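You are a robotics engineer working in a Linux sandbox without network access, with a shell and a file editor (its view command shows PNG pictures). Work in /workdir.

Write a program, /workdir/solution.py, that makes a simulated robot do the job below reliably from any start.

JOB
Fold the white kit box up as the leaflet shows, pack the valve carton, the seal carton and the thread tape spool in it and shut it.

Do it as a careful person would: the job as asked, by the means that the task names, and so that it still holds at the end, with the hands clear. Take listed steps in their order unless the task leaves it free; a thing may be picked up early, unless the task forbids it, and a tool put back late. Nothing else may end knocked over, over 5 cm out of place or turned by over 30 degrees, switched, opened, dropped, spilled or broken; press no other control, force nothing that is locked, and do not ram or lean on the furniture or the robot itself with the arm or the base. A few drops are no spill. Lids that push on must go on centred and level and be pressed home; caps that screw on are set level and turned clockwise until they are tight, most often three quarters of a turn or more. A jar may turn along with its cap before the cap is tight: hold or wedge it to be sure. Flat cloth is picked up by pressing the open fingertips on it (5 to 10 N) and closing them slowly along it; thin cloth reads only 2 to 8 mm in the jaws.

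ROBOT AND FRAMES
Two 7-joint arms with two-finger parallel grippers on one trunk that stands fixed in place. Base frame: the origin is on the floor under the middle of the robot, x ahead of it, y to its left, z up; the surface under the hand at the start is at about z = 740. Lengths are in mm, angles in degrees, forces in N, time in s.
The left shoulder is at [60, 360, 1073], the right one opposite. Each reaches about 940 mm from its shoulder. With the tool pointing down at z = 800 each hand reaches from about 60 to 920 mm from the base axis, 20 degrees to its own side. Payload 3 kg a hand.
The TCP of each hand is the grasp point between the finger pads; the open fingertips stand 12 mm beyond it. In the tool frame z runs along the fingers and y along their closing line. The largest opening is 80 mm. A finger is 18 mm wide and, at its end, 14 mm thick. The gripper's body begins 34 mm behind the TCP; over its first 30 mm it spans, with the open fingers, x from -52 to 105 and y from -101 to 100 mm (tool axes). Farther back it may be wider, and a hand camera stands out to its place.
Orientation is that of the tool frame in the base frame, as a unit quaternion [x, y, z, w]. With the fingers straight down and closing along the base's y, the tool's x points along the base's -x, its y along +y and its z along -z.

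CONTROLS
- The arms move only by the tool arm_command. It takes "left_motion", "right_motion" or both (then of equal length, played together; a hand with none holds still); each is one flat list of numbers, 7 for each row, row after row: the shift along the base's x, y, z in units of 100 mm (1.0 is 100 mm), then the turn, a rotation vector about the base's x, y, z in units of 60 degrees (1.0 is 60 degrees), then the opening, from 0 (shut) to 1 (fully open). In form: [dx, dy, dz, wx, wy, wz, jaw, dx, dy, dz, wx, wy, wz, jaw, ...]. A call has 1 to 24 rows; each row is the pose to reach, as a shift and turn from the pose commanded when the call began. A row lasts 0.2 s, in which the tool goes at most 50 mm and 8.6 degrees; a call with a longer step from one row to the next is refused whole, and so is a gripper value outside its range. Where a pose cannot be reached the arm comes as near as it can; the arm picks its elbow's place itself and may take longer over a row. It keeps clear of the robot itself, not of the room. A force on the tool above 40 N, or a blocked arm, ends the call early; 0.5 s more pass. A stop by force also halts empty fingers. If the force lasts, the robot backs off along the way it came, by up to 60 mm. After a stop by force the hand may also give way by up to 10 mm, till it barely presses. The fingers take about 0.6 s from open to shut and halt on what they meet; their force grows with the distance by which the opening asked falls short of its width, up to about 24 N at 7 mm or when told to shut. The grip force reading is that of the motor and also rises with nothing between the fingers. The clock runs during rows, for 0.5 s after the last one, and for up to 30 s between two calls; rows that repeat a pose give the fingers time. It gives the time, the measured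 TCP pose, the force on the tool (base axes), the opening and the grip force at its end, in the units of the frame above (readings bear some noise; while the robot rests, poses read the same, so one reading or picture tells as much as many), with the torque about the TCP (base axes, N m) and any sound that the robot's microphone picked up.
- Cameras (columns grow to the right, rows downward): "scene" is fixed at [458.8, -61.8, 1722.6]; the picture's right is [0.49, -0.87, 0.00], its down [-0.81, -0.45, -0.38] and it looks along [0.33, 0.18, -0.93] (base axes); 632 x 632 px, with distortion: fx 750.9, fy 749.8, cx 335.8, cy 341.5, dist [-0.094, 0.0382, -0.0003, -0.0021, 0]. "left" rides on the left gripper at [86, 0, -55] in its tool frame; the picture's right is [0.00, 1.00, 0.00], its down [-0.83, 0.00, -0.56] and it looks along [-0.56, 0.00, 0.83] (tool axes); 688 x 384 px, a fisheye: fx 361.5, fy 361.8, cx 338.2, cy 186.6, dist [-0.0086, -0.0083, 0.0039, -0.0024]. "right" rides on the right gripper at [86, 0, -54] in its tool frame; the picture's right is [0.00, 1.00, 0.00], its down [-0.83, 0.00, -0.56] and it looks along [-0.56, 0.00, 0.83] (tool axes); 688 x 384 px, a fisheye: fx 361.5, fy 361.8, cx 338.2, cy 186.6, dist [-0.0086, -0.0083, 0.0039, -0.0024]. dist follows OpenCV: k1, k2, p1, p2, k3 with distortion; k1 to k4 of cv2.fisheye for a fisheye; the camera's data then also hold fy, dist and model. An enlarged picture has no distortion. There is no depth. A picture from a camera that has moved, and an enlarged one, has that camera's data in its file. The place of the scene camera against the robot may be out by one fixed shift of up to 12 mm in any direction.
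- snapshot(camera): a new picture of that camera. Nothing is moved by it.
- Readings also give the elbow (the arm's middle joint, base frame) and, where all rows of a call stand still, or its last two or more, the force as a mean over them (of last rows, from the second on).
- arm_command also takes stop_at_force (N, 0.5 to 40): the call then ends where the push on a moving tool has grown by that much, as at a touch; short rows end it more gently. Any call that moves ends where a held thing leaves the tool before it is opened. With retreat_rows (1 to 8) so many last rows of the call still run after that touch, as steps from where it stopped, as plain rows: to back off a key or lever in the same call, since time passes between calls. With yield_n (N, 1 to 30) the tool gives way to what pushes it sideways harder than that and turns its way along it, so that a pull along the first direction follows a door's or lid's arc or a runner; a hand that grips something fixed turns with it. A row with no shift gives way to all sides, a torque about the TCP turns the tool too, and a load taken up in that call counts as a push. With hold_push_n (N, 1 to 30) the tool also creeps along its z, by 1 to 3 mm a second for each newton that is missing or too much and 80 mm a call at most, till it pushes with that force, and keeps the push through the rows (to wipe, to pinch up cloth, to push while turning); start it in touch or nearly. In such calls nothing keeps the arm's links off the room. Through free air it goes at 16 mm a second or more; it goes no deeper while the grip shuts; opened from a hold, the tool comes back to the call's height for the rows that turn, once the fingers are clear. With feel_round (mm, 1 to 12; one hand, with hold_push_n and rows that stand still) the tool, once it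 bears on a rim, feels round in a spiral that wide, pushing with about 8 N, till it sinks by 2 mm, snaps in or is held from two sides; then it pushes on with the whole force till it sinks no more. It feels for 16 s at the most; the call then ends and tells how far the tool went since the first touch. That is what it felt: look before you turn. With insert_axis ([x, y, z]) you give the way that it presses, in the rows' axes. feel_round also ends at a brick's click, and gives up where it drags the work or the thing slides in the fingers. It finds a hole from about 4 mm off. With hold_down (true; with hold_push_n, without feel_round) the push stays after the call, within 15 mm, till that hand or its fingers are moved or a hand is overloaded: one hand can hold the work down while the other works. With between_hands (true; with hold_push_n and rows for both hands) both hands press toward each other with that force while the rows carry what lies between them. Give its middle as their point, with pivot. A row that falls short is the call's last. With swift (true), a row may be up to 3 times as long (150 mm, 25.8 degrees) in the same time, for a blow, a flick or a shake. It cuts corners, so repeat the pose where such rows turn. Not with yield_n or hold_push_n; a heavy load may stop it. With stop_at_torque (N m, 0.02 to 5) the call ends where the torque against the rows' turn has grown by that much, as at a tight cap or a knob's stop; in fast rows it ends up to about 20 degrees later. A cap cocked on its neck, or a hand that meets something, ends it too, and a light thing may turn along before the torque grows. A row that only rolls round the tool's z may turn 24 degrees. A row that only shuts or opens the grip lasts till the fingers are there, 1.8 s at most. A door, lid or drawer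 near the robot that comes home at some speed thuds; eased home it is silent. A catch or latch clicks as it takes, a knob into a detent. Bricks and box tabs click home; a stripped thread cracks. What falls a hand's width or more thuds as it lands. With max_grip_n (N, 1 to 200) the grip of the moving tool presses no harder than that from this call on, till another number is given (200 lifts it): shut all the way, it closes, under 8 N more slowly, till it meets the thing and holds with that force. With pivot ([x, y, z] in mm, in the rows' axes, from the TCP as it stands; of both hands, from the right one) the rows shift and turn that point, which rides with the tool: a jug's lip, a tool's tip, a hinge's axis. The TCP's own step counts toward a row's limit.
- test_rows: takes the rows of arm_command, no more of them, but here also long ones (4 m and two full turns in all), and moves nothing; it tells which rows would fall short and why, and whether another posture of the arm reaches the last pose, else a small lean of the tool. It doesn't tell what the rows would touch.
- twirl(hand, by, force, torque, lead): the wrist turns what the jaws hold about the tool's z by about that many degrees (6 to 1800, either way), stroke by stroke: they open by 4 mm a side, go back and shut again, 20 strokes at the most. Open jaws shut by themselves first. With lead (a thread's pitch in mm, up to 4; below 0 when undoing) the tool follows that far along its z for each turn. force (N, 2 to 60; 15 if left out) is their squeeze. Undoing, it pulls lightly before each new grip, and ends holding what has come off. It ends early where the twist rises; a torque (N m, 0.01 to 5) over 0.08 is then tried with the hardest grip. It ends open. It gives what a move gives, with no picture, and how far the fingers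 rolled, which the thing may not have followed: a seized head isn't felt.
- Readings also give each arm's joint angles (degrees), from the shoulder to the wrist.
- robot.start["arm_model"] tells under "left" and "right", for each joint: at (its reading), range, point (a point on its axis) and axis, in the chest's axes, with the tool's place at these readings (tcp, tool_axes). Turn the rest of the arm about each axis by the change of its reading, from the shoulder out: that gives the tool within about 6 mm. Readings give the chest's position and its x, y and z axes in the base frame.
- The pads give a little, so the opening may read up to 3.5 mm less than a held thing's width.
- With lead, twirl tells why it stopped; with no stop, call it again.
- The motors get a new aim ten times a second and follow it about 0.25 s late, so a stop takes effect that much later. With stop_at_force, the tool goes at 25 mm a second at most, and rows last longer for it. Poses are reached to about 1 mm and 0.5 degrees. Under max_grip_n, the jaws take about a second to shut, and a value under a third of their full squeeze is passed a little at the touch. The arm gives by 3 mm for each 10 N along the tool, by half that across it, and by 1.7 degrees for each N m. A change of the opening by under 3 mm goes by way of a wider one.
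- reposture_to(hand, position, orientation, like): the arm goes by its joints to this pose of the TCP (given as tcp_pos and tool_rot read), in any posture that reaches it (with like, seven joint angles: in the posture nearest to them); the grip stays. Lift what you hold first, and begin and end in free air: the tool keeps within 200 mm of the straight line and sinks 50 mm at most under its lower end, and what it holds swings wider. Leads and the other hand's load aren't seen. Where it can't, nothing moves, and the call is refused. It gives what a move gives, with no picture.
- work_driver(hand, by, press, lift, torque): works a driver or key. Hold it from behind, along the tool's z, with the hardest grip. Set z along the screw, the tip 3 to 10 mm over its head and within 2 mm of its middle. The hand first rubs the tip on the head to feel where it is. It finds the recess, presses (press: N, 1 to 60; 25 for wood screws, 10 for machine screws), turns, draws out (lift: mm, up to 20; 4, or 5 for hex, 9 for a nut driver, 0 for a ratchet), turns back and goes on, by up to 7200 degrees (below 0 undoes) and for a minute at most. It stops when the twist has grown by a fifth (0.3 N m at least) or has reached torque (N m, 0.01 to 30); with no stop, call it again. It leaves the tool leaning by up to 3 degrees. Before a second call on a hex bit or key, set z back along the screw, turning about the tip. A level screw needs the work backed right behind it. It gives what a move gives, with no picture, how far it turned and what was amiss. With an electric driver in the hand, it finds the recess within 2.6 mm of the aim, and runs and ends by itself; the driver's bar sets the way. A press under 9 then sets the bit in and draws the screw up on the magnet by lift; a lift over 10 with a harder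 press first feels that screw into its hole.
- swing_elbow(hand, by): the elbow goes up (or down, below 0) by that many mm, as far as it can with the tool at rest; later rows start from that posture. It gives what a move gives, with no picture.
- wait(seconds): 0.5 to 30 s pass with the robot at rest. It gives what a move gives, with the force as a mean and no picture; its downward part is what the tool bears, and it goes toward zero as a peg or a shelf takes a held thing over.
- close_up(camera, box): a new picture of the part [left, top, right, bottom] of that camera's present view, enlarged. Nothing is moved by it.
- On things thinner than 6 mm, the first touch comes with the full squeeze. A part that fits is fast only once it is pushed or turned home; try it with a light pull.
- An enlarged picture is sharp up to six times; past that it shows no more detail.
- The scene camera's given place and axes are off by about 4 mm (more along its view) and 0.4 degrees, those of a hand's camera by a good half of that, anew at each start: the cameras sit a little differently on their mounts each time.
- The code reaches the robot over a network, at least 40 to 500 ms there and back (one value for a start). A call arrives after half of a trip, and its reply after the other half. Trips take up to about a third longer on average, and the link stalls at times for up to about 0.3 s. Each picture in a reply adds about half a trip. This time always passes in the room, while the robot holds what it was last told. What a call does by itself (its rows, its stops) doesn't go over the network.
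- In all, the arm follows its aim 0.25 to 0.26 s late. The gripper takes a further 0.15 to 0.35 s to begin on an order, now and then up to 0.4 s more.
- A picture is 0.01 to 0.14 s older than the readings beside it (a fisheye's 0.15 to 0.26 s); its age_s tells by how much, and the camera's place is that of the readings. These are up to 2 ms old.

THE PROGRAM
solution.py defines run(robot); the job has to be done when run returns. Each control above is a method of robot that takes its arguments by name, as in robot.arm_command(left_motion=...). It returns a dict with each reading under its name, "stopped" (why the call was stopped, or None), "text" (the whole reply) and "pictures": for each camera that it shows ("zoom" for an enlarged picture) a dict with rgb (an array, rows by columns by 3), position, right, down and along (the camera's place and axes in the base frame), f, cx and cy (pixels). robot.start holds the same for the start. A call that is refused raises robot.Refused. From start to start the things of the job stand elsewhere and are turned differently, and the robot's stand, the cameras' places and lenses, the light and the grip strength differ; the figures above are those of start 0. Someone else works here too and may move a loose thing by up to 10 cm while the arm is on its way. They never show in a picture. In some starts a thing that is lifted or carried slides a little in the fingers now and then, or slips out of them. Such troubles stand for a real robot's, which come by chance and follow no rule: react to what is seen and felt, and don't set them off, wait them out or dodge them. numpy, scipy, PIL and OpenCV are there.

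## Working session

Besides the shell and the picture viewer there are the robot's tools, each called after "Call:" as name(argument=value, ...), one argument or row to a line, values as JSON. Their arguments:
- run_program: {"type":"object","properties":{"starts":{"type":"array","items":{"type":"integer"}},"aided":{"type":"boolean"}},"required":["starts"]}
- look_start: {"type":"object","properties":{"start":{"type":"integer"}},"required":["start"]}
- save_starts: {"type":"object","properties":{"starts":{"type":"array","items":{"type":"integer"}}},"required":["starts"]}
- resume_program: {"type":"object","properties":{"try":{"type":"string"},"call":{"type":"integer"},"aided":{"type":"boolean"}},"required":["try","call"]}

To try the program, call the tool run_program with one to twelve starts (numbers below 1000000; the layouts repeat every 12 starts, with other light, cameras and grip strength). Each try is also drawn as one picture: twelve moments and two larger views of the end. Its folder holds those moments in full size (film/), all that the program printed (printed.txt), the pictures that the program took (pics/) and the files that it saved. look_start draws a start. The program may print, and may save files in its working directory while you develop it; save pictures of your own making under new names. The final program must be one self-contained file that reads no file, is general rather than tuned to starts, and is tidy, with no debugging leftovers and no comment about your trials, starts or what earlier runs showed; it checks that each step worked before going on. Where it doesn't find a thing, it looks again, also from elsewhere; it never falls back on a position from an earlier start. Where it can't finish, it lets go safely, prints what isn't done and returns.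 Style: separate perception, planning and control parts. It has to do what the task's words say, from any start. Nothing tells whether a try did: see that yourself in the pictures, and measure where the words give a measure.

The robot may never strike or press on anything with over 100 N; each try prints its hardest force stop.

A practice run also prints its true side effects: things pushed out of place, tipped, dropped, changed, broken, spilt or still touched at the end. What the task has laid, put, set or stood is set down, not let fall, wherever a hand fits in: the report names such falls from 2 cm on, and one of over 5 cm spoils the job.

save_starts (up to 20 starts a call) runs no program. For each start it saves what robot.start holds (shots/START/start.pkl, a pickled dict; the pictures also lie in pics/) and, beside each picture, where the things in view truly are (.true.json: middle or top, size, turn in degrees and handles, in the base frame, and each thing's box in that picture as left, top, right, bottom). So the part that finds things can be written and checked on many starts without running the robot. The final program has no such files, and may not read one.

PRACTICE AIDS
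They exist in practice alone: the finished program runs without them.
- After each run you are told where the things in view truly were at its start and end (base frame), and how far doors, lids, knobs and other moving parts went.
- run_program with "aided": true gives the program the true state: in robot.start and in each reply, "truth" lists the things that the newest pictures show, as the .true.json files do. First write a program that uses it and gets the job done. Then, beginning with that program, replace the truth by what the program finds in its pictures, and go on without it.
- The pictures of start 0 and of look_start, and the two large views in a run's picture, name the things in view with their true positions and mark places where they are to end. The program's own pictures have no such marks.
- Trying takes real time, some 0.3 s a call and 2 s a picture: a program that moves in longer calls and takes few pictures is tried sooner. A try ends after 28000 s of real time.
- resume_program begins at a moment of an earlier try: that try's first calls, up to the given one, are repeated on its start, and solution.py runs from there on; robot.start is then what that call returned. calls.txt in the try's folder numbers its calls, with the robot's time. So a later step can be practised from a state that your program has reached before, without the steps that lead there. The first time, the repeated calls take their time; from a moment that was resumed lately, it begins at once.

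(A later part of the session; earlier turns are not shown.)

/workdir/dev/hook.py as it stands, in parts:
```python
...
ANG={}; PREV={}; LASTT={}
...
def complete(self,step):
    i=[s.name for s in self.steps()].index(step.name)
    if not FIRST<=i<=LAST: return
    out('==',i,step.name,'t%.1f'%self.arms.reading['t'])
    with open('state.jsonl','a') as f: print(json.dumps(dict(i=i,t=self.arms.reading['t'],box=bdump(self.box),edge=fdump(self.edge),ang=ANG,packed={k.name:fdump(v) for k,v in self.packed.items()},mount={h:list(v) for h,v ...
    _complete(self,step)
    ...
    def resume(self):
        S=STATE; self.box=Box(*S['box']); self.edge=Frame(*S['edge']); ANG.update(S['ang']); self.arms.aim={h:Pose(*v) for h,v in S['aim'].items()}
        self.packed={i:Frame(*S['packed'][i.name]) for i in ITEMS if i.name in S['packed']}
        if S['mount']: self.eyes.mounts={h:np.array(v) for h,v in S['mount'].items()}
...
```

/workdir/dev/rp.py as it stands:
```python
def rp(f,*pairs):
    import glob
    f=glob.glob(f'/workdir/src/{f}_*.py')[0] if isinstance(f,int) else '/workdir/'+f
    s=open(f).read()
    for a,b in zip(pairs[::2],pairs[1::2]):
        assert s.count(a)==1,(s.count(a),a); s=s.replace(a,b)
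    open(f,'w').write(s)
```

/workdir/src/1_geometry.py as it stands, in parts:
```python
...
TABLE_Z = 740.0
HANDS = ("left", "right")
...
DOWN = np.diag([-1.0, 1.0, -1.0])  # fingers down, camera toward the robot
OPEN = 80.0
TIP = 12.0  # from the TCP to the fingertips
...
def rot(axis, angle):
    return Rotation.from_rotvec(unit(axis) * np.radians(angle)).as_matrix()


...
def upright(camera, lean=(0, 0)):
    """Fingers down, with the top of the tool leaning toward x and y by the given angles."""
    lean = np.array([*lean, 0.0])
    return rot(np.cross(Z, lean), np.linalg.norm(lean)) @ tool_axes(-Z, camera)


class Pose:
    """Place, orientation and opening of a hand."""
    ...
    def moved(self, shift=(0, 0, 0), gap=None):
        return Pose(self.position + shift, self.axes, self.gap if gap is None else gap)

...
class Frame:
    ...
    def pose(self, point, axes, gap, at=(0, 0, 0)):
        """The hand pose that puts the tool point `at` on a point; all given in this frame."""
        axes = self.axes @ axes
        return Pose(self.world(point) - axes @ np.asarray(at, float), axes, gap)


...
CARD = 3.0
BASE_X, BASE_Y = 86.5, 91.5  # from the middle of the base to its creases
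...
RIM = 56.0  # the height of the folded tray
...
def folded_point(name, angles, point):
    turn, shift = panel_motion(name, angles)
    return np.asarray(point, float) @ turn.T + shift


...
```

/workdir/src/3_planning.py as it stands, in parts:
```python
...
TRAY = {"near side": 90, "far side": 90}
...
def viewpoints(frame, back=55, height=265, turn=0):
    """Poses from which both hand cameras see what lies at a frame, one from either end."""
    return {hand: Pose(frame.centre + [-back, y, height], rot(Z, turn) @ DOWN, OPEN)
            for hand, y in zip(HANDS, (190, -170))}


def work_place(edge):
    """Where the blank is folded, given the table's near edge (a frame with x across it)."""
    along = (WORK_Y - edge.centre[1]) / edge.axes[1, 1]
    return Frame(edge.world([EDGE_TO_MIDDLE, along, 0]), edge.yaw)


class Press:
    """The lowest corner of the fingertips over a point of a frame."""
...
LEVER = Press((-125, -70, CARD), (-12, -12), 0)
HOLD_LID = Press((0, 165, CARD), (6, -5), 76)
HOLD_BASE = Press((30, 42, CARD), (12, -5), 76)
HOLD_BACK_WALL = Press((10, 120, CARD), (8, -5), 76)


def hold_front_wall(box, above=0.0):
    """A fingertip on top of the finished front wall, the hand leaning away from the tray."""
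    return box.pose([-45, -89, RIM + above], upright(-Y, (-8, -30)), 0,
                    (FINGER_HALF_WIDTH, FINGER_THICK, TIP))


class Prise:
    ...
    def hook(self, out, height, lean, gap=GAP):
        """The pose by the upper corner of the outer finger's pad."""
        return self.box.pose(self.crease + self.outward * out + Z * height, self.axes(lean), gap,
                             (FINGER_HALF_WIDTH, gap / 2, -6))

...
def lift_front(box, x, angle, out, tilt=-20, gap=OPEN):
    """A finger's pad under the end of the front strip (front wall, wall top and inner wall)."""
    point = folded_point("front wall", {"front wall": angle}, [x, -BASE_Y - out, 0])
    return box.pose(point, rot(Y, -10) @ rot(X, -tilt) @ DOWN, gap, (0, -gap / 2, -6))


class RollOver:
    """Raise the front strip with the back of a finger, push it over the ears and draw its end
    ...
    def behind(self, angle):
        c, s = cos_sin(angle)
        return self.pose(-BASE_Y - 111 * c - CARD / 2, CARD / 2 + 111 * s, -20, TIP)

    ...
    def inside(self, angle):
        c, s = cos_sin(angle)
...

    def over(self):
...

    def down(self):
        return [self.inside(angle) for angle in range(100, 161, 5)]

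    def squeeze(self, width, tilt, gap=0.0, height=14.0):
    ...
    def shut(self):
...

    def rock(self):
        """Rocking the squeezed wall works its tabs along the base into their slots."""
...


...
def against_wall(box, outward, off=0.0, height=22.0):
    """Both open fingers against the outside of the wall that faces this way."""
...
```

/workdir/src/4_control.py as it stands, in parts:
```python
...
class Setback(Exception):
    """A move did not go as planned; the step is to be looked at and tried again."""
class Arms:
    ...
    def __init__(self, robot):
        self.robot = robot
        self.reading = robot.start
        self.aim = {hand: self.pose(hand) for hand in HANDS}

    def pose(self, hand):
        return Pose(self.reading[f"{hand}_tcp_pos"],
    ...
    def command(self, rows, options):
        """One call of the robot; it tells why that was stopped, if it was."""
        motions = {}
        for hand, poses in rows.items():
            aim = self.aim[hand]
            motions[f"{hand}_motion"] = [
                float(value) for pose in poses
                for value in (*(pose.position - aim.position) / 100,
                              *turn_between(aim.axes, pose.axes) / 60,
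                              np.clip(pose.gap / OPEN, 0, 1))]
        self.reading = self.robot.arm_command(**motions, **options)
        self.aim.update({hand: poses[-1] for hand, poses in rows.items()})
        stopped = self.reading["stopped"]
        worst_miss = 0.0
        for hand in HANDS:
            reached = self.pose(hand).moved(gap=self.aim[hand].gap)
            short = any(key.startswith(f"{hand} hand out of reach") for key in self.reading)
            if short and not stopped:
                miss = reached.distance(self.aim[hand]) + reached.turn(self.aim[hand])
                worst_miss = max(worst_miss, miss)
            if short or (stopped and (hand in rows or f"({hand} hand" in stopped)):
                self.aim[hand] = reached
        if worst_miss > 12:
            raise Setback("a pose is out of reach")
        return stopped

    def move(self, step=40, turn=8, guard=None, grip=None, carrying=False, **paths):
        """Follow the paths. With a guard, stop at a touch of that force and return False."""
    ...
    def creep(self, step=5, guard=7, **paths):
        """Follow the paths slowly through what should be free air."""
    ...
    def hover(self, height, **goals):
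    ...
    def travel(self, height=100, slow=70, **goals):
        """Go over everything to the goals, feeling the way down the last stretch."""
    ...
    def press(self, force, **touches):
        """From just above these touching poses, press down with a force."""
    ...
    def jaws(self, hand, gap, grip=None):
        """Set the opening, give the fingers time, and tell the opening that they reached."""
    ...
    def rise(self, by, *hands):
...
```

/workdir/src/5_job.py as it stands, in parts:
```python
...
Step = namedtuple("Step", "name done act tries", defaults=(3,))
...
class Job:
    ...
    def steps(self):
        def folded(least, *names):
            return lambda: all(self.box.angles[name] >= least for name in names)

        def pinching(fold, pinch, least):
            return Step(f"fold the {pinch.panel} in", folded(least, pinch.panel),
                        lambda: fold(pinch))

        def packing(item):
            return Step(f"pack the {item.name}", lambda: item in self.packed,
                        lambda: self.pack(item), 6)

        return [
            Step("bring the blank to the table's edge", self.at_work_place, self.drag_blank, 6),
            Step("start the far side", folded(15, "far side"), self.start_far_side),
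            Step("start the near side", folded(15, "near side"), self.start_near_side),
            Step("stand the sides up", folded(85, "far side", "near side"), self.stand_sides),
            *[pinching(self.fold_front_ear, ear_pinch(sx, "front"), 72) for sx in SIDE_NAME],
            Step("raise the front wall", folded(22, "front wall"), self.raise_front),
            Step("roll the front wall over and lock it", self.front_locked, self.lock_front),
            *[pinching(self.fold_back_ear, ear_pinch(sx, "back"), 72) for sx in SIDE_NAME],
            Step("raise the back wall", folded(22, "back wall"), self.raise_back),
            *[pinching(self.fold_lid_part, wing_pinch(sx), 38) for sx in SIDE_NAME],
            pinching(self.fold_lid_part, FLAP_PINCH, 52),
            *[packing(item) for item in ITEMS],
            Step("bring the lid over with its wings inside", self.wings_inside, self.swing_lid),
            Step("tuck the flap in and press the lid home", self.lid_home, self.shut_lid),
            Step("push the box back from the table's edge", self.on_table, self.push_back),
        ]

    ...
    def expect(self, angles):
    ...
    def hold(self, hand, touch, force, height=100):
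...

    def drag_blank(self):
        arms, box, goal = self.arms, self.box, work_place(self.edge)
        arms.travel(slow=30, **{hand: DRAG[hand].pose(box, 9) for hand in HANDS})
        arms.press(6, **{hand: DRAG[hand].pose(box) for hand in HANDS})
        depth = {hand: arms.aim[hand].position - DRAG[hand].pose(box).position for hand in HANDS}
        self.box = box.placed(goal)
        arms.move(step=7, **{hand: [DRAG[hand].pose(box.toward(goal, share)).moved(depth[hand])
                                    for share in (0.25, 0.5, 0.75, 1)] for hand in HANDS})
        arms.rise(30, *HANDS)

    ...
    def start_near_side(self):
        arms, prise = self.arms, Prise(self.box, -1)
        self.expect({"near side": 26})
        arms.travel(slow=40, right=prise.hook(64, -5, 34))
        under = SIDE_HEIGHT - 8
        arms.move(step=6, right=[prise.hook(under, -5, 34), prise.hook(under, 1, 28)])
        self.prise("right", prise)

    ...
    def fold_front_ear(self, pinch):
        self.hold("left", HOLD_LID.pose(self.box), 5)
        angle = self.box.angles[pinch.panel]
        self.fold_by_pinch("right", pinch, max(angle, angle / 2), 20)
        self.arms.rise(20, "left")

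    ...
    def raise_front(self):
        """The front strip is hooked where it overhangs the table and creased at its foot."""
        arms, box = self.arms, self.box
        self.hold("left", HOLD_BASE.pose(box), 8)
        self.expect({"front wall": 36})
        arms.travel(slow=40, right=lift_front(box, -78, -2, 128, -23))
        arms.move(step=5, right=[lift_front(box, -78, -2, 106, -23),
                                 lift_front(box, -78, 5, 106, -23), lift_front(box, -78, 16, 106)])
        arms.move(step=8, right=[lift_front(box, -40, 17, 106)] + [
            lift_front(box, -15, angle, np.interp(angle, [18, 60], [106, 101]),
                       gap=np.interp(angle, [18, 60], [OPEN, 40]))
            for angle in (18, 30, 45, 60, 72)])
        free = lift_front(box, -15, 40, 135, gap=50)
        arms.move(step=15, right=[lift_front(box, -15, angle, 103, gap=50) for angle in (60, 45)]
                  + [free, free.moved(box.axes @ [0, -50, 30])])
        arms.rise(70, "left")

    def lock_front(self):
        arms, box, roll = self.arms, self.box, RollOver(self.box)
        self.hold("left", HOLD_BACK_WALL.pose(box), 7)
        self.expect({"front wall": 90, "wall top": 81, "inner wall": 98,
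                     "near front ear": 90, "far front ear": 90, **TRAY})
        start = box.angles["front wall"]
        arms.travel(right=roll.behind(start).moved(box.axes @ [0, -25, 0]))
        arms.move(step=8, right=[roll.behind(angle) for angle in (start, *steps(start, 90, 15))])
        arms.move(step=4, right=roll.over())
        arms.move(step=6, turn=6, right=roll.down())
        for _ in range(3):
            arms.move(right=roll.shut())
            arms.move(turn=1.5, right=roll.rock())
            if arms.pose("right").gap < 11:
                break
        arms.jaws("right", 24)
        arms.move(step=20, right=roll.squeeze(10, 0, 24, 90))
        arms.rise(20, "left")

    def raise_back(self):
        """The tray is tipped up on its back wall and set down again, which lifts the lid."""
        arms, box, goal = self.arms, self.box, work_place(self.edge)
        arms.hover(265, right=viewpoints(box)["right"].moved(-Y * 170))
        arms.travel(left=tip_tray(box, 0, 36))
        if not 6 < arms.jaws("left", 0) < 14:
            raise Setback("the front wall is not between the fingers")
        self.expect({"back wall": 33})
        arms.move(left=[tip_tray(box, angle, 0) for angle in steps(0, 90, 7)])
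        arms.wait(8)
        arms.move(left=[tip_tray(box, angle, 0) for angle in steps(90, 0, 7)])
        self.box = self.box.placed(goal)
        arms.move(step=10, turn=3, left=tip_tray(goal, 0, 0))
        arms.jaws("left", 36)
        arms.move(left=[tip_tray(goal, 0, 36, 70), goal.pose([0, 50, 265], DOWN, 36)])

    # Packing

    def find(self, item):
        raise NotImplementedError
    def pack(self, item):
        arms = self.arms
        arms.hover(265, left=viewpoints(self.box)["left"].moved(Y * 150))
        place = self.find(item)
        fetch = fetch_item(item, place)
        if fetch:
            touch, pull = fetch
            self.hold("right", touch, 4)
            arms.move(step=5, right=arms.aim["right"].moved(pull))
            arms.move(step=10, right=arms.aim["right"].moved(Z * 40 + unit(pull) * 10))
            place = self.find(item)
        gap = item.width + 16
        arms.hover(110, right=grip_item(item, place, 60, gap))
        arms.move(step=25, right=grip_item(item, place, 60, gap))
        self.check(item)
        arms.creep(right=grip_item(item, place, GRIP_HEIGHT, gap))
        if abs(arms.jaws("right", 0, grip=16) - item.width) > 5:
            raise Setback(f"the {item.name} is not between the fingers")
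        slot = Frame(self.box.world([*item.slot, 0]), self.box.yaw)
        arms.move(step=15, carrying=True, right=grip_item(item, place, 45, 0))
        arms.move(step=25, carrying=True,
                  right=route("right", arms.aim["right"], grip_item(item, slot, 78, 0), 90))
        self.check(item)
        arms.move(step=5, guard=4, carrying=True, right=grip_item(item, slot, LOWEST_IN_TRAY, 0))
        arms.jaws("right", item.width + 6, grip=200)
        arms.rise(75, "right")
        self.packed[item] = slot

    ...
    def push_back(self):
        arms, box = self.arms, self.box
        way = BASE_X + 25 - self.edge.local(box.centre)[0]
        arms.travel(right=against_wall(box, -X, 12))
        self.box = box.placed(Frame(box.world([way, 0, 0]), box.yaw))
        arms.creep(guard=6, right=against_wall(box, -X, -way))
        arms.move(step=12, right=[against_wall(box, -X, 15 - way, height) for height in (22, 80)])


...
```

```bash
cd /workdir; PYTHONPATH=dev python - <<'E'
from rp import rp
rp(3,'''HOLD_LID = Press((0, 165, CARD), (6, -5), 76)
''','','''HOLD_BACK_WALL = Press((10, 120, CARD), (8, -5), 76)
''','''

def hold_far_side(box, gap, above=0.0):
    """Jaws astride the back end of the upright far side, the hand leaning toward the lid."""
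    return box.pose([BASE_X, 80, 36 + above], upright(Y, (0, 30)), gap, (0, 0, TIP))
''','''def work_place(edge):''','''def aside(hand):
    """A pose that leaves the box to the other arm."""
    return Pose([480, 530 if hand == "left" else -260, TABLE_Z + 265], DOWN, OPEN)


def work_place(edge):''',
'''    def down(self):
        return [self.inside(angle) for angle in range(100, 161, 5)]
''','''    def down(self, start=100):
        return [self.inside(angle) for angle in range(start, 161, 5)]

    def gather(self):
        """For a strip that is creased already: the outer finger raises the wall, then the inner
        fingertip comes down on the strip's end."""
        def outer_tip(angle, out, tilt, gap):
            point = folded_point("front wall", {"front wall": angle}, [-8, -BASE_Y - out, 0])
            return self.box.pose(point, rot(X, tilt) @ DOWN, gap, (0, -gap / 2, TIP))

        start = self.box.angles["front wall"]
        clear = outer_tip(start, 46, 35, OPEN).moved(self.box.axes @ [0, -15, 0])
        return ([clear] + [outer_tip(angle, 46, 35, OPEN) for angle in (start, *steps(start, 91, 8))]
                + [outer_tip(91, *stage) for stage in ((45, 35, 56), (43, 20, 54), (40, 8, 53),
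                                                       (34, 0, 49))])
''')
rp(5,'(18, 30, 45, 60, 72)','(18, 30, 45, 60, 66)',
'''        arms.hover(265, left=viewpoints(self.box)["left"].moved(Y * 150))
''','''        self.stand_aside("left")
''','''        arms.hover(265, right=viewpoints(box)["right"].moved(-Y * 170))
''','''        self.stand_aside("right")
''','''        self.expect({"near side": 26})
''','''        self.stand_aside("left")
        self.expect({"near side": 26})
''','''        arms.travel(right=against_wall(box, -X, 12))
''','''        self.stand_aside("left")
        arms.travel(right=against_wall(box, -X, 12))
''','''    def drag_blank(self):''','''    def stand_aside(self, hand):
        self.arms.hover(265, **{hand: aside(hand)})

    def hold_tray(self):
        self.arms.travel(slow=45, left=hold_far_side(self.box, 50))
        if not 1 < self.arms.jaws("left", 0) < 8:
            raise Setback("the far side is not between the fingers")

    def release_tray(self):
        self.arms.jaws("left", 40)
        self.arms.rise(40, "left")

    def drag_blank(self):''',
'''        self.hold("left", HOLD_LID.pose(self.box), 5)
''','''        self.hold_tray()
''','''max(angle, angle / 2), 20)
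        self.arms.rise(20, "left")''','''max(angle, angle / 2), 20)
        self.release_tray()''',
'''        self.hold("left", HOLD_BASE.pose(box), 8)
        self.expect({"front wall": 36})
        arms.travel(slow=40, right=lift_front(box, -78, -2, 128, -23))
''','''        arms.travel(left=HOLD_BASE.pose(box, 10), right=lift_front(box, -78, -2, 128, -23))
        arms.press(7.5, left=HOLD_BASE.pose(box))
        self.expect({"front wall": 30})
''')
s=open('src/5_job.py').read(); a=s.index('    def lock_front'); b=s.index('    def raise_back')
s=s[:a]+'''    def lock_front(self):
        arms, box, roll = self.arms, self.box, RollOver(self.box)
        start, curl = box.angles["front wall"], box.angles["wall top"] + box.angles["inner wall"]
        self.hold_tray()
        self.expect({"front wall": 90, "wall top": 81, "inner wall": 98,
                     "near front ear": 90, "far front ear": 90, **TRAY})
        try:
            if curl < 35:
                arms.travel(right=roll.behind(start).moved(box.axes @ [0, -25, 0]))
                arms.move(step=8, right=[roll.behind(a) for a in (start, *steps(start, 90, 15))])
                arms.move(step=4, right=roll.over())
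                arms.move(step=6, turn=6, right=roll.down())
            elif curl < 140:
                path = roll.gather()
                arms.travel(150, right=path[0])
                arms.creep(guard=15, right=path + roll.down(125))
            else:
                arms.travel(right=roll.inside(135))
                arms.move(step=6, right=roll.down(140))
            for _ in range(3):
                arms.move(right=roll.shut())
                arms.move(turn=1.5, right=roll.rock())
                if arms.pose("right").gap < 11:
                    break
        finally:
            arms.jaws("right", OPEN)
            arms.rise(75, "right")
        self.release_tray()

    def seat_tabs(self):
        """A press on the wall's top sends the tabs home that did not click by themselves."""
        self.stand_aside("left")
        for x in (-40, 40):
            if self.arms.clicks < 2:
                self.hold("right", hold_front_wall(self.box, x), 8)
                self.arms.rise(20, "right")

'''+s[b:]
open('src/5_job.py','w').write(s)
rp(5,'''            *[pinching(self.fold_back_ear''','''            Step("press the tabs home", lambda: self.arms.clicks >= 2, self.seat_tabs),
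            *[pinching(self.fold_back_ear''')
rp(3,'def hold_front_wall(box, above=0.0)','def hold_front_wall(box, x=-40)','[-45, -89, RIM + above]','[x, -88, RIM]')
rp(4,'''        self.aim = {hand: self.pose(hand) for hand in HANDS}
''','''        self.aim = {hand: self.pose(hand) for hand in HANDS}
        self.clicks = 0
''','''        stopped = self.reading["stopped"]
''','''        self.clicks += str(self.reading.get("heard")).count("click")
        stopped = self.reading["stopped"]
''')
rp('dev/hook.py',"ang=ANG,","ang=ANG,clicks=self.arms.clicks,","ANG.update(S['ang']);","ANG.update(S['ang']); self.arms.clicks=S.get('clicks',0);")
E
./B truth OVER=162
```

```text
(no output)
```

Call:
run_program(
  starts=[1,2,5,9],
  aided=true,
)

```text
start 1: the program ran to its end; ended at 839 s after 399 calls; force stops 0; side effects: none; picture: runs/051_start1/film.png
truly, at the start (base frame, mm): white kit box middle [663.0, 141.0, 741.0], turned 15.0 degrees; valve carton middle [850.0, -106.0, 750.0], turned -79.0 degrees; white kit box inside top [662.0, 142.0, 743.0], turned 15.0 degrees; seal carton middle [762.0, -113.0, 750.0], turned -107.0 degrees; thread tape spool middle [681.0, -159.0, 749.0], turned -98.0 degrees; white kit box back wall middle [632.0, 255.0, 741.0], turned to 0.0 degrees (shut 90.0, open 0.0); white kit box lid middle [603.0, 364.0, 741.0], turned to -0.0 degrees (shut 90.0, open 0.0); white kit box right back ear middle [742.0, 283.0, 741.0], turned to 0.0 degrees (shut 90.0, open 0.0); white kit box left back ear middle [523.0, 225.0, 741.0], turned to 0.0 degrees (shut 90.0, open 0.0); white kit box right lid wing middle [702.0, 394.0, 741.0], turned to 0.0 degrees (shut 90.0, open 0.0); white kit box left lid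 wing middle [503.0, 341.0, 741.0], turned to 0.0 degrees (shut 90.0, open 0.0); white kit box right side middle [772.0, 170.0, 741.0], turned to -0.0 degrees (shut 90.0, open 0.0); white kit box left side middle [553.0, 112.0, 741.0], turned to -0.0 degrees (shut 90.0, open 0.0); white kit box lid flap middle [576.0, 469.0, 741.0], turned to 0.0 degrees (shut 90.0, open 0.0); white kit box front wall middle [693.0, 26.0, 741.0], turned to -0.0 degrees (shut 90.0, open 0.0); white kit box right front ear middle [802.0, 56.0, 741.0], turned to -0.0 degrees (shut 90.0, open 0.0)
truly, at the end (base frame, mm): white kit box wall top middle [643.0, 9.0, 795.0], turned to 80.4 degrees (shut 90.0, open 0.0); white kit box front wall middle [643.0, 6.0, 768.0], turned to 89.5 degrees (shut 90.0, open 0.0); white kit box inner wall middle [643.0, 13.0, 770.0], turned to 98.7 degrees (shut 90.0, open 0.0); white kit box lid flap middle [643.0, 17.0, 770.0], turned to 86.5 degrees (shut 90.0, open 0.0); white kit box back wall middle [636.0, 190.0, 768.0], turned to 87.7 degrees (shut 90.0, open 0.0); white kit box lid middle [639.0, 104.0, 793.0], turned to 93.3 degrees (shut 90.0, open 0.0); white kit box left lid wing middle [557.0, 98.0, 772.0], turned to 88.0 degrees (shut 90.0, open 0.0); white kit box left side middle [553.0, 94.0, 768.0], turned to 89.6 degrees (shut 90.0, open 0.0); white kit box right side middle [726.0, 101.0, 768.0], turned to 89.6 degrees (shut 90.0, open 0.0)
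truly, parts that move: white kit box back wall turns from 90 (shut) to 0 (open) degrees: 0 at the start, -0.4 to 90.3 on the way, 87.7 at the end; white kit box lid turns from 90 (shut) to 0 (open) degrees: -0 at the start, -2 to 93.3 on the way, 93.3 at the end; white kit box right back ear turns from 90 (shut) to 0 (open) degrees: 0 at the start, -32.5 to 147.7 on the way, 89.9 at the end; white kit box left back ear turns from 90 (shut) to 0 (open) degrees: 0 at the start, -41.5 to 147.8 on the way, 89.5 at the end; white kit box right lid wing turns from 90 (shut) to 0 (open) degrees: 0 at the start, 0 to 100.9 on the way, 88 at the end; white kit box left lid wing turns from 90 (shut) to 0 (open) degrees: 0 at the start, 0 to 99.3 on the way, 88 at the end; white kit box right side turns from 90 (shut) to 0 (open) degrees: -0 at the start, -0 to 149.4 on the way, 89.6 at the end; white kit box left side turns from 90 (shut) to 0 (open) degrees: -0 at the start, -1.9 to 151.6 on the way, 89.6 at the end

start 2: the program ran to its end; ended at 790 s after 387 calls; force stops 0; side effects: none; picture: runs/051_start2/film.png
truly, at the start (base frame, mm): white kit box middle [721.0, 161.0, 741.0], turned -7.0 degrees; valve carton middle [879.0, -146.0, 750.0], turned -59.0 degrees; white kit box inside top [721.0, 162.0, 743.0], turned -7.0 degrees; seal carton middle [764.0, -115.0, 750.0], turned -74.0 degrees; thread tape spool middle [657.0, -157.0, 749.0], turned -48.0 degrees; white kit box left side middle [608.0, 174.0, 741.0], turned to -0.0 degrees (shut 90.0, open 0.0); white kit box left back ear middle [622.0, 290.0, 741.0], turned to 0.0 degrees (shut 90.0, open 0.0); white kit box left front ear middle [595.0, 57.0, 741.0], turned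 to -0.0 degrees (shut 90.0, open 0.0); white kit box back wall middle [735.0, 278.0, 741.0], turned to -0.0 degrees (shut 90.0, open 0.0); white kit box front wall middle [707.0, 43.0, 741.0], turned to -0.0 degrees (shut 90.0, open 0.0); white kit box wall top middle [703.0, 13.0, 741.0], turned to 0.0 degrees (shut 90.0, open 0.0); white kit box inner wall middle [700.0, -16.0, 741.0], turned to 0.0 degrees (shut 90.0, open 0.0); white kit box left lid wing middle [646.0, 406.0, 741.0], turned to 0.0 degrees (shut 90.0, open 0.0); white kit box right side middle [833.0, 147.0, 741.0], turned to -0.0 degrees (shut 90.0, open 0.0); white kit box lid middle [748.0, 390.0, 741.0], turned to -0.0 degrees (shut 90.0, open 0.0); white kit box right back ear middle [847.0, 264.0, 741.0], turned to 0.0 degrees (shut 90.0, open 0.0)
truly, at the end (base frame, mm): white kit box wall top middle [642.0, -4.0, 795.0], turned to 81.8 degrees (shut 90.0, open 0.0); white kit box front wall middle [642.0, -7.0, 768.0], turned to 89.5 degrees (shut 90.0, open 0.0); white kit box inner wall middle [642.0, 0.0, 769.0], turned to 97.3 degrees (shut 90.0, open 0.0); white kit box lid flap middle [642.0, 4.0, 769.0], turned to 86.9 degrees (shut 90.0, open 0.0); white kit box back wall middle [639.0, 177.0, 768.0], turned to 88.2 degrees (shut 90.0, open 0.0); white kit box lid middle [641.0, 91.0, 793.0], turned to 93.0 degrees (shut 90.0, open 0.0); white kit box left lid wing middle [558.0, 87.0, 772.0], turned to 88.0 degrees (shut 90.0, open 0.0); white kit box left side middle [554.0, 83.0, 768.0], turned to 89.4 degrees (shut 90.0, open 0.0); white kit box right side middle [728.0, 86.0, 768.0], turned to 89.4 degrees (shut 90.0, open 0.0)
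truly, parts that move: white kit box left side turns from 90 (shut) to 0 (open) degrees: -0 at the start, -1.4 to 151.9 on the way, 89.4 at the end; white kit box left back ear turns from 90 (shut) to 0 (open) degrees: 0 at the start, -42.8 to 148.2 on the way, 89.5 at the end; white kit box left front ear turns from 90 (shut) to 0 (open) degrees: -0 at the start, -42.4 to 147.7 on the way, 89.6 at the end; white kit box back wall turns from 90 (shut) to 0 (open) degrees: -0 at the start, -0.3 to 90.3 on the way, 88.2 at the end; white kit box front wall turns from 90 (shut) to 0 (open) degrees: -0 at the start, -0 to 90.5 on the way, 89.5 at the end; white kit box wall top turns from 90 (shut) to 0 (open) degrees: 0 at the start, 0 to 97.4 on the way, 81.8 at the end; white kit box inner wall turns from 90 (shut) to 0 (open) degrees: 0 at the start, 0 to 99.1 on the way, 97.3 at the end; white kit box left lid wing turns from 90 (shut) to 0 (open) degrees: 0 at the start, 0 to 98.8 on the way, 88 at the end

start 5: the program ran to its end; ended at 859 s after 366 calls; force stops 0; side effects: none; picture: runs/051_start5/film.png
truly, at the start (base frame, mm): white kit box middle [664.0, 154.0, 741.0], turned -6.0 degrees; valve carton middle [822.0, -124.0, 750.0], turned -102.0 degrees; white kit box inside top [665.0, 156.0, 743.0], turned -6.0 degrees; seal carton middle [737.0, -137.0, 750.0], turned -102.0 degrees; thread tape spool middle [643.0, -190.0, 749.0], turned -74.0 degrees; white kit box back wall middle [676.0, 272.0, 741.0], turned to -0.0 degrees (shut 90.0, open 0.0); white kit box left back ear middle [564.0, 283.0, 741.0], turned to 0.0 degrees (shut 90.0, open 0.0); white kit box left side middle [552.0, 166.0, 741.0], turned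 to -0.0 degrees (shut 90.0, open 0.0); white kit box right back ear middle [789.0, 260.0, 741.0], turned to 0.0 degrees (shut 90.0, open 0.0); white kit box right side middle [777.0, 143.0, 741.0], turned to -0.0 degrees (shut 90.0, open 0.0); white kit box lid middle [688.0, 384.0, 741.0], turned to -0.0 degrees (shut 90.0, open 0.0); white kit box front wall middle [652.0, 37.0, 741.0], turned to -0.0 degrees (shut 90.0, open 0.0); white kit box left lid wing middle [586.0, 398.0, 741.0], turned to 0.0 degrees (shut 90.0, open 0.0); white kit box left front ear middle [540.0, 49.0, 741.0], turned to -0.0 degrees (shut 90.0, open 0.0); white kit box right lid wing middle [791.0, 377.0, 741.0], turned to 0.0 degrees (shut 90.0, open 0.0); white kit box wall top middle [649.0, 7.0, 741.0], turned to 0.0 degrees (shut 90.0, open 0.0)
truly, at the end (base frame, mm): white kit box wall top middle [660.0, 31.0, 795.0], turned to 81.4 degrees (shut 90.0, open 0.0); white kit box left front ear middle [605.0, 15.0, 768.0], turned to 89.6 degrees (shut 90.0, open 0.0); white kit box back wall middle [610.0, 204.0, 768.0], turned to 90.3 degrees (shut 90.0, open 0.0); white kit box front wall middle [661.0, 28.0, 768.0], turned to 89.5 degrees (shut 90.0, open 0.0); white kit box inner wall middle [659.0, 34.0, 769.0], turned to 97.8 degrees (shut 90.0, open 0.0); white kit box lid flap middle [658.0, 38.0, 769.0], turned to 89.4 degrees (shut 90.0, open 0.0); white kit box left lid wing middle [556.0, 95.0, 772.0], turned to 88.0 degrees (shut 90.0, open 0.0); white kit box lid middle [634.0, 120.0, 793.0], turned to 90.8 degrees (shut 90.0, open 0.0); white kit box left side middle [552.0, 92.0, 768.0], turned to 89.4 degrees (shut 90.0, open 0.0); white kit box right side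 middle [719.0, 140.0, 768.0], turned to 89.3 degrees (shut 90.0, open 0.0)
truly, parts that move: white kit box back wall turns from 90 (shut) to 0 (open) degrees: -0 at the start, -0.5 to 90.3 on the way, 90.3 at the end; white kit box left back ear turns from 90 (shut) to 0 (open) degrees: 0 at the start, -42.3 to 147.5 on the way, 89.8 at the end; white kit box left side turns from 90 (shut) to 0 (open) degrees: -0 at the start, -1.1 to 151.8 on the way, 89.4 at the end; white kit box right back ear turns from 90 (shut) to 0 (open) degrees: 0 at the start, -31 to 148 on the way, 89.8 at the end; white kit box right side turns from 90 (shut) to 0 (open) degrees: -0 at the start, -0 to 149 on the way, 89.3 at the end; white kit box lid turns from 90 (shut) to 0 (open) degrees: -0 at the start, -1.8 to 90.8 on the way, 90.8 at the end; white kit box front wall turns from 90 (shut) to 0 (open) degrees: -0 at the start, -0 to 90.5 on the way, 89.5 at the end; white kit box left lid wing turns from 90 (shut) to 0 (open) degrees: 0 at the start, 0 to 101.8 on the way, 88 at the end

start 9: the program ran to its end; ended at 418 s after 188 calls; force stops 0; side effects: none; picture: runs/051_start9/film.png
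truly, at the start (base frame, mm): white kit box middle [689.0, 156.0, 741.0], turned -22.0 degrees; valve carton middle [889.0, -163.0, 750.0], turned -94.0 degrees; white kit box inside top [690.0, 157.0, 743.0], turned -22.0 degrees; seal carton middle [772.0, -101.0, 750.0], turned -93.0 degrees; thread tape spool middle [599.0, -141.0, 749.0], turned -82.0 degrees; white kit box left back ear middle [628.0, 307.0, 741.0], turned to 0.0 degrees (shut 90.0, open 0.0); white kit box left side middle [584.0, 198.0, 741.0], turned to -0.0 degrees (shut 90.0, open 0.0); white kit box back wall middle [733.0, 266.0, 741.0], turned to -0.0 degrees (shut 90.0, open 0.0); white kit box left lid wing middle [681.0, 412.0, 741.0], turned to 0.0 degrees (shut 90.0, open 0.0); white kit box lid middle [775.0, 371.0, 741.0], turned to -0.0 degrees (shut 90.0, open 0.0); white kit box inner wall middle [623.0, -9.0, 741.0], turned to 0.0 degrees (shut 90.0, open 0.0); white kit box wall top middle [634.0, 18.0, 741.0], turned to 0.0 degrees (shut 90.0, open 0.0); white kit box left front ear middle [541.0, 89.0, 741.0], turned to -0.0 degrees (shut 90.0, open 0.0); white kit box right back ear middle [838.0, 223.0, 741.0], turned to 0.0 degrees (shut 90.0, open 0.0); white kit box right lid wing middle [872.0, 336.0, 741.0], turned to 0.0 degrees (shut 90.0, open 0.0); white kit box right front ear middle [751.0, 5.0, 741.0], turned to -0.0 degrees (shut 90.0, open 0.0)
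truly, at the end (base frame, mm): white kit box middle [578.0, 159.0, 742.0], turned 2.0 degrees; valve carton middle [889.0, -163.0, 750.0], turned -94.0 degrees; white kit box inside top [578.0, 160.0, 743.0], turned 2.0 degrees; seal carton middle [772.0, -101.0, 750.0], turned -93.0 degrees; thread tape spool middle [603.0, -161.0, 749.0], turned -80.0 degrees; white kit box inner wall middle [582.0, -9.0, 782.0], turned to 1.3 degrees (shut 90.0, open 0.0); white kit box wall top middle [581.0, 17.0, 767.0], turned to 1.2 degrees (shut 90.0, open 0.0); white kit box left front ear middle [522.0, 67.0, 769.0], turned to 85.8 degrees (shut 90.0, open 0.0); white kit box left back ear middle [478.0, 272.0, 768.0], turned to -18.6 degrees (shut 90.0, open 0.0); white kit box front wall middle [581.0, 43.0, 754.0], turned to 27.1 degrees (shut 90.0, open 0.0); white kit box lid middle [571.0, 390.0, 741.0], turned to 0.0 degrees (shut 90.0, open 0.0); white kit box left lid wing middle [469.0, 391.0, 742.0], turned to 0.1 degrees (shut 90.0, open 0.0); white kit box right front ear middle [638.0, 70.0, 769.0], turned to 85.7 degrees (shut 90.0, open 0.0); white kit box back wall middle [574.0, 277.0, 742.0], turned to -0.0 degrees (shut 90.0, open 0.0); white kit box right back ear middle [665.0, 278.0, 768.0], turned to -6.6 degrees (shut 90.0, open 0.0); white kit box left side middle [490.0, 156.0, 768.0], turned to 87.9 degrees (shut 90.0, open 0.0)
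truly, parts that move: white kit box left back ear turns from 90 (shut) to 0 (open) degrees: 0 at the start, -40.3 to 0 on the way, -18.6 at the end; white kit box left side turns from 90 (shut) to 0 (open) degrees: -0 at the start, -0.6 to 151.3 on the way, 87.9 at the end; white kit box back wall turns from 90 (shut) to 0 (open) degrees: -0 at the start, -0.1 to 0.3 on the way, -0 at the end; white kit box left lid wing turns from 90 (shut) to 0 (open) degrees: 0 at the start, 0 to 0.1 on the way, 0.1 at the end; white kit box lid turns from 90 (shut) to 0 (open) degrees: -0 at the start, -0 to -0 on the way, 0 at the end; white kit box inner wall turns from 90 (shut) to 0 (open) degrees: 0 at the start, 0 to 4.8 on the way, 1.3 at the end; white kit box wall top turns from 90 (shut) to 0 (open) degrees: 0 at the start, 0 to 5.8 on the way, 1.2 at the end; white kit box left front ear turns from 90 (shut) to 0 (open) degrees: -0 at the start, -39.9 to 147.9 on the way, 85.8 at the end
Setback in the step 'roll the front wall over and lock it': something is in the way
Setback in the step 'roll the front wall over and lock it': something is in the way
Setback in the step 'roll the front wall over and lock it': something is in the way
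Stopped: the step 'roll the front wall over and lock it' did not work. Not done: roll the front wall over and lock it; press the tabs home; fold the far back ear in; fold the near back ear in; raise the back wall; fold the far wing in; fold the near wing in; fold the flap in; pack the valve carton; pack the seal carton; pack the thread tape spool; bring the lid over with its wings inside; tuck the flap in and press the lid home; push the box back from the table's edge.
```

```bash
cd /workdir; ./L -x | cut -c1-220; grep -H HEARD runs/051*/log.txt | cut -c1-60
```

```text
15:14
# 051_start1
20 look 639.5,97.4 2.3 FW=90 WT=80 IW=99 BW=88 LID=93 FL=86 RS=90 RW=88 RFE=90 RBE=90 LS=90 LW=88 LFE=90 LBE=90
# 051_start2
20 look 640.7,84.5 1.0 FW=90 WT=82 IW=97 BW=88 LID=93 FL=87 RS=89 RW=88 RFE=90 RBE=90 LS=89 LW=88 LFE=90 LBE=90
# 051_start5
20 look 635.5,115.9 16.0 FW=90 WT=81 IW=98 BW=90 LID=91 FL=89 RS=89 RW=87 RFE=90 RBE=90 LS=89 LW=88 LFE=90 LBE=90
# 051_start9
7 PRINT Setback in the step 'roll the front wall over and lock it': something is in the way
7 PRINT Setback in the step 'roll the front wall over and lock it': something is in the way
7 PRINT Setback in the step 'roll the front wall over and lock it': something is in the way
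7 PRINT Stopped: the step 'roll the front wall over and lock it' did not work. Not done: roll the front wall over and lock it; press the tabs home; fold the far back ear in; fold the near back ear in; raise the back wall
7 look 577.5,158.8 1.5 FW=27 WT=1 IW=1 RS=89 RFE=86 RBE=-7 LS=88 LFE=86 LBE=-19
runs/051_start1/log.txt:  lock_front:21 t337.0 |l g3.0 |r g9
runs/051_start2/log.txt:  lock_front:21 t309.8 |l F-1.0,-1.6
runs/051_start5/log.txt:  lock_front:21 t336.9 |l g2.6 |r F1
```

```bash
cd /workdir && ls && wc -l src/* dev/* && cat src/1_geometry.py
```

```text
B
L
dev
pics
runs
shots
solution.py
src
start0
tmp
  207 src/1_geometry.py
  298 src/3_planning.py
  162 src/4_control.py
  368 src/5_job.py
    6 dev/c1.py
   48 dev/clear.py
   15 dev/e1.py
   26 dev/e2.py
   13 dev/e3.py
   23 dev/e4.py
   16 dev/e5.py
   16 dev/e5b.py
   27 dev/e6.py
   12 dev/e7.py
   23 dev/g.py
  102 dev/hook.py
   12 dev/j.py
   28 dev/kin.py
  153 dev/lib.py
   22 dev/m1.py
   39 dev/model.py
    8 dev/res.py
    7 dev/rp.py
  261 dev/steps.py
   10 dev/top.py
   24 dev/util.py
 1926 total
"""Fold the kit box as its leaflet shows, pack three things in it and shut it.

Parts: geometry and the model of the box; perception (the hand cameras); planning (poses and
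paths, without any motion); control (the arms); the job (the steps, each checked by a look).
Lengths are in mm, angles in degrees and forces in N.
"""
from collections import namedtuple

import cv2
import numpy as np
from scipy.optimize import least_squares
from scipy.spatial.transform import Rotation

# ------------------------------------------------------------------------------------------------
# Geometry
# ------------------------------------------------------------------------------------------------

X, Y, Z = np.eye(3)
TABLE_Z = 740.0
HANDS = ("left", "right")
SHOULDER = {"left": np.array([60.0, 360.0]), "right": np.array([60.0, -360.0])}
DOWN = np.diag([-1.0, 1.0, -1.0])  # fingers down, camera toward the robot
OPEN = 80.0
TIP = 12.0  # from the TCP to the fingertips
FINGER_HALF_WIDTH = 9.0
FINGER_THICK = 14.0


def unit(v):
    v = np.asarray(v, float)
    return v / np.maximum(np.linalg.norm(v, axis=-1, keepdims=True), 1e-12)


def cos_sin(angle):
    return np.cos(np.radians(angle)), np.sin(np.radians(angle))


def rot(axis, angle):
    return Rotation.from_rotvec(unit(axis) * np.radians(angle)).as_matrix()


def turn_between(a, b):
    """The rotation vector that takes orientation a to orientation b."""
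    return np.degrees(Rotation.from_matrix(b @ a.T).as_rotvec())


def wrap(angle, period=360.0, middle=0.0):
    return (angle - middle + period / 2) % period - period / 2 + middle


def steps(start, end, size):
    """Values from just after start up to end, at most size apart."""
    count = int(np.ceil(np.max(np.abs(np.subtract(end, start))) / size))
    return np.linspace(start, end, max(count, 1) + 1)[1:]


def tool_axes(fingers, camera):
    """The orientation with the fingers pointing one way and the camera standing out another."""
    z = unit(fingers)
    x = unit(camera - z * np.dot(camera, z))
    return np.column_stack([x, np.cross(z, x), z])


def upright(camera, lean=(0, 0)):
    """Fingers down, with the top of the tool leaning toward x and y by the given angles."""
    lean = np.array([*lean, 0.0])
    return rot(np.cross(Z, lean), np.linalg.norm(lean)) @ tool_axes(-Z, camera)


class Pose:
    """Place, orientation and opening of a hand."""

    def __init__(self, position, axes, gap):
        self.position = np.asarray(position, float)
        self.axes = np.asarray(axes, float)
        self.gap = float(gap)

    def moved(self, shift=(0, 0, 0), gap=None):
        return Pose(self.position + shift, self.axes, self.gap if gap is None else gap)

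    def toward(self, other, share):
        turn = turn_between(self.axes, other.axes)
        return Pose(self.position + (other.position - self.position) * share,
                    rot(turn, np.linalg.norm(turn) * share) @ self.axes,
                    self.gap + (other.gap - self.gap) * share)

    def distance(self, other):
        return np.linalg.norm(other.position - self.position)

    def turn(self, other):
        return np.linalg.norm(turn_between(self.axes, other.axes))


class Frame:
    """A place and a heading on the table top."""

    def __init__(self, centre, yaw):
        self.centre = np.array([centre[0], centre[1], TABLE_Z])
        self.yaw = float(yaw)
        self.axes = rot(Z, yaw)

    def world(self, points):
        return self.centre + np.asarray(points, float) @ self.axes.T

    def local(self, points):
        return (np.asarray(points, float) - self.centre) @ self.axes

    def distance(self, other):
        return np.linalg.norm(other.centre - self.centre)

    def toward(self, other, share):
        return Frame(self.centre + (other.centre - self.centre) * share,
                     self.yaw + wrap(other.yaw - self.yaw) * share)

    def pose(self, point, axes, gap, at=(0, 0, 0)):
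        """The hand pose that puts the tool point `at` on a point; all given in this frame."""
        axes = self.axes @ axes
        return Pose(self.world(point) - axes @ np.asarray(at, float), axes, gap)


# ------------------------------------------------------------------------------------------------
# The box and the things that go in it
#
# The box's frame lies in the middle of its base, with x toward the far side and y toward the lid.
# ------------------------------------------------------------------------------------------------

CARD = 3.0
BASE_X, BASE_Y = 86.5, 91.5  # from the middle of the base to its creases
SIDE_HEIGHT = 53.5
RIM = 56.0  # the height of the folded tray
LID_CREASE, FLAP_CREASE, WING_CREASE = 144.2, 318.0, 82.0
SIDE_NAME = {1: "far", -1: "near"}

Panel = namedtuple("Panel", "parent hinge outward outline")


def blank_panels():
    """The panels of the flat blank, each after the one that it hangs on."""
    def symmetric(*half):
        return [*half, *[(-x, y) for x, y in reversed(half)]]

    panels = {
        "base": Panel(None, None, None, symmetric((BASE_X, -BASE_Y), (BASE_X, BASE_Y))),
        "front wall": Panel("base", (0, -BASE_Y), (0, -1), symmetric((88, -144.7), (88, -BASE_Y))),
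        "wall top": Panel("front wall", (0, -144.7), (0, -1), symmetric((84, -152), (84, -144.7))),
        "inner wall": Panel("wall top", (0, -152), (0, -1), symmetric((81, -202.7), (84, -152))),
        "back wall": Panel("base", (0, BASE_Y), (0, 1),
                           symmetric((BASE_X, BASE_Y), (BASE_X, LID_CREASE))),
        "lid": Panel("back wall", (0, LID_CREASE), (0, 1),
                     symmetric((WING_CREASE, LID_CREASE), (WING_CREASE, FLAP_CREASE))),
        "flap": Panel("lid", (0, FLAP_CREASE), (0, 1),
                      symmetric((77.5, FLAP_CREASE), (66.5, 363.5))),
    }
    side = [(BASE_X, -88.7), (140, -88.7), (140, 88.7), (BASE_X, 88.7)]
    ear = [(90, 88.7), (138, 88.7), (138, 128.5), (128, 148.5), (90, 148.5)]
    wing = [(82, 151.5), (105, 158), (121, 176), (127.5, 201), (127.5, 294), (82, 311)]
    for sx, name in SIDE_NAME.items():
        panels[f"{name} side"] = Panel("base", (sx * BASE_X, 0), (sx, 0),
                                       [(sx * x, y) for x, y in side])
        panels[f"{name} wing"] = Panel("lid", (sx * WING_CREASE, 230.6), (sx, 0),
                                       [(sx * x, y) for x, y in wing])
        for sy, end in ((-1, "front"), (1, "back")):
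            panels[f"{name} {end} ear"] = Panel(f"{name} side", (sx * 113.5, sy * 88.7), (0, sy),
                                                [(sx * x, sy * y) for x, y in ear])
    return panels


PANELS = blank_panels()


def panel_motion(name, angles):
    """The turn and shift that take a panel from the flat blank to its folded place."""
    turn, shift = np.eye(3), np.zeros(3)
    while PANELS[name].parent:
        panel = PANELS[name]
        hinge = np.array([*panel.hinge, CARD / 2])
        ox, oy = panel.outward
        fold = cv2.Rodrigues(np.radians(angles.get(name, 0.0)) * np.array([oy, -ox, 0.0]))[0]
        turn, shift = fold @ turn, hinge + fold @ (shift - hinge)
        name = panel.parent
    return turn, shift


def folded_point(name, angles, point):
    turn, shift = panel_motion(name, angles)
    return np.asarray(point, float) @ turn.T + shift


class Box(Frame):
    """Where the box lies and how far each panel is folded (0 is flat, 90 is as in the leaflet)."""

    def __init__(self, centre, yaw, angles=None):
        super().__init__(centre, yaw)
        self.angles = {**{name: 0.0 for name in PANELS if name != "base"}, **(angles or {})}

    def folded(self, angles):
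        return Box(self.centre, self.yaw, {**self.angles, **angles})

    def placed(self, frame):
        return Box(frame.centre, frame.yaw, self.angles)


Item = namedtuple("Item", "name colour length width height round slot")
ITEMS = (Item("valve carton", "red", 115, 44, 21, False, (0, 47)),
         Item("seal carton", "green", 70, 48, 20, False, (-33, -27)),
         Item("thread tape spool", "blue", 53, 53, 18, True, (40, -26)))
```

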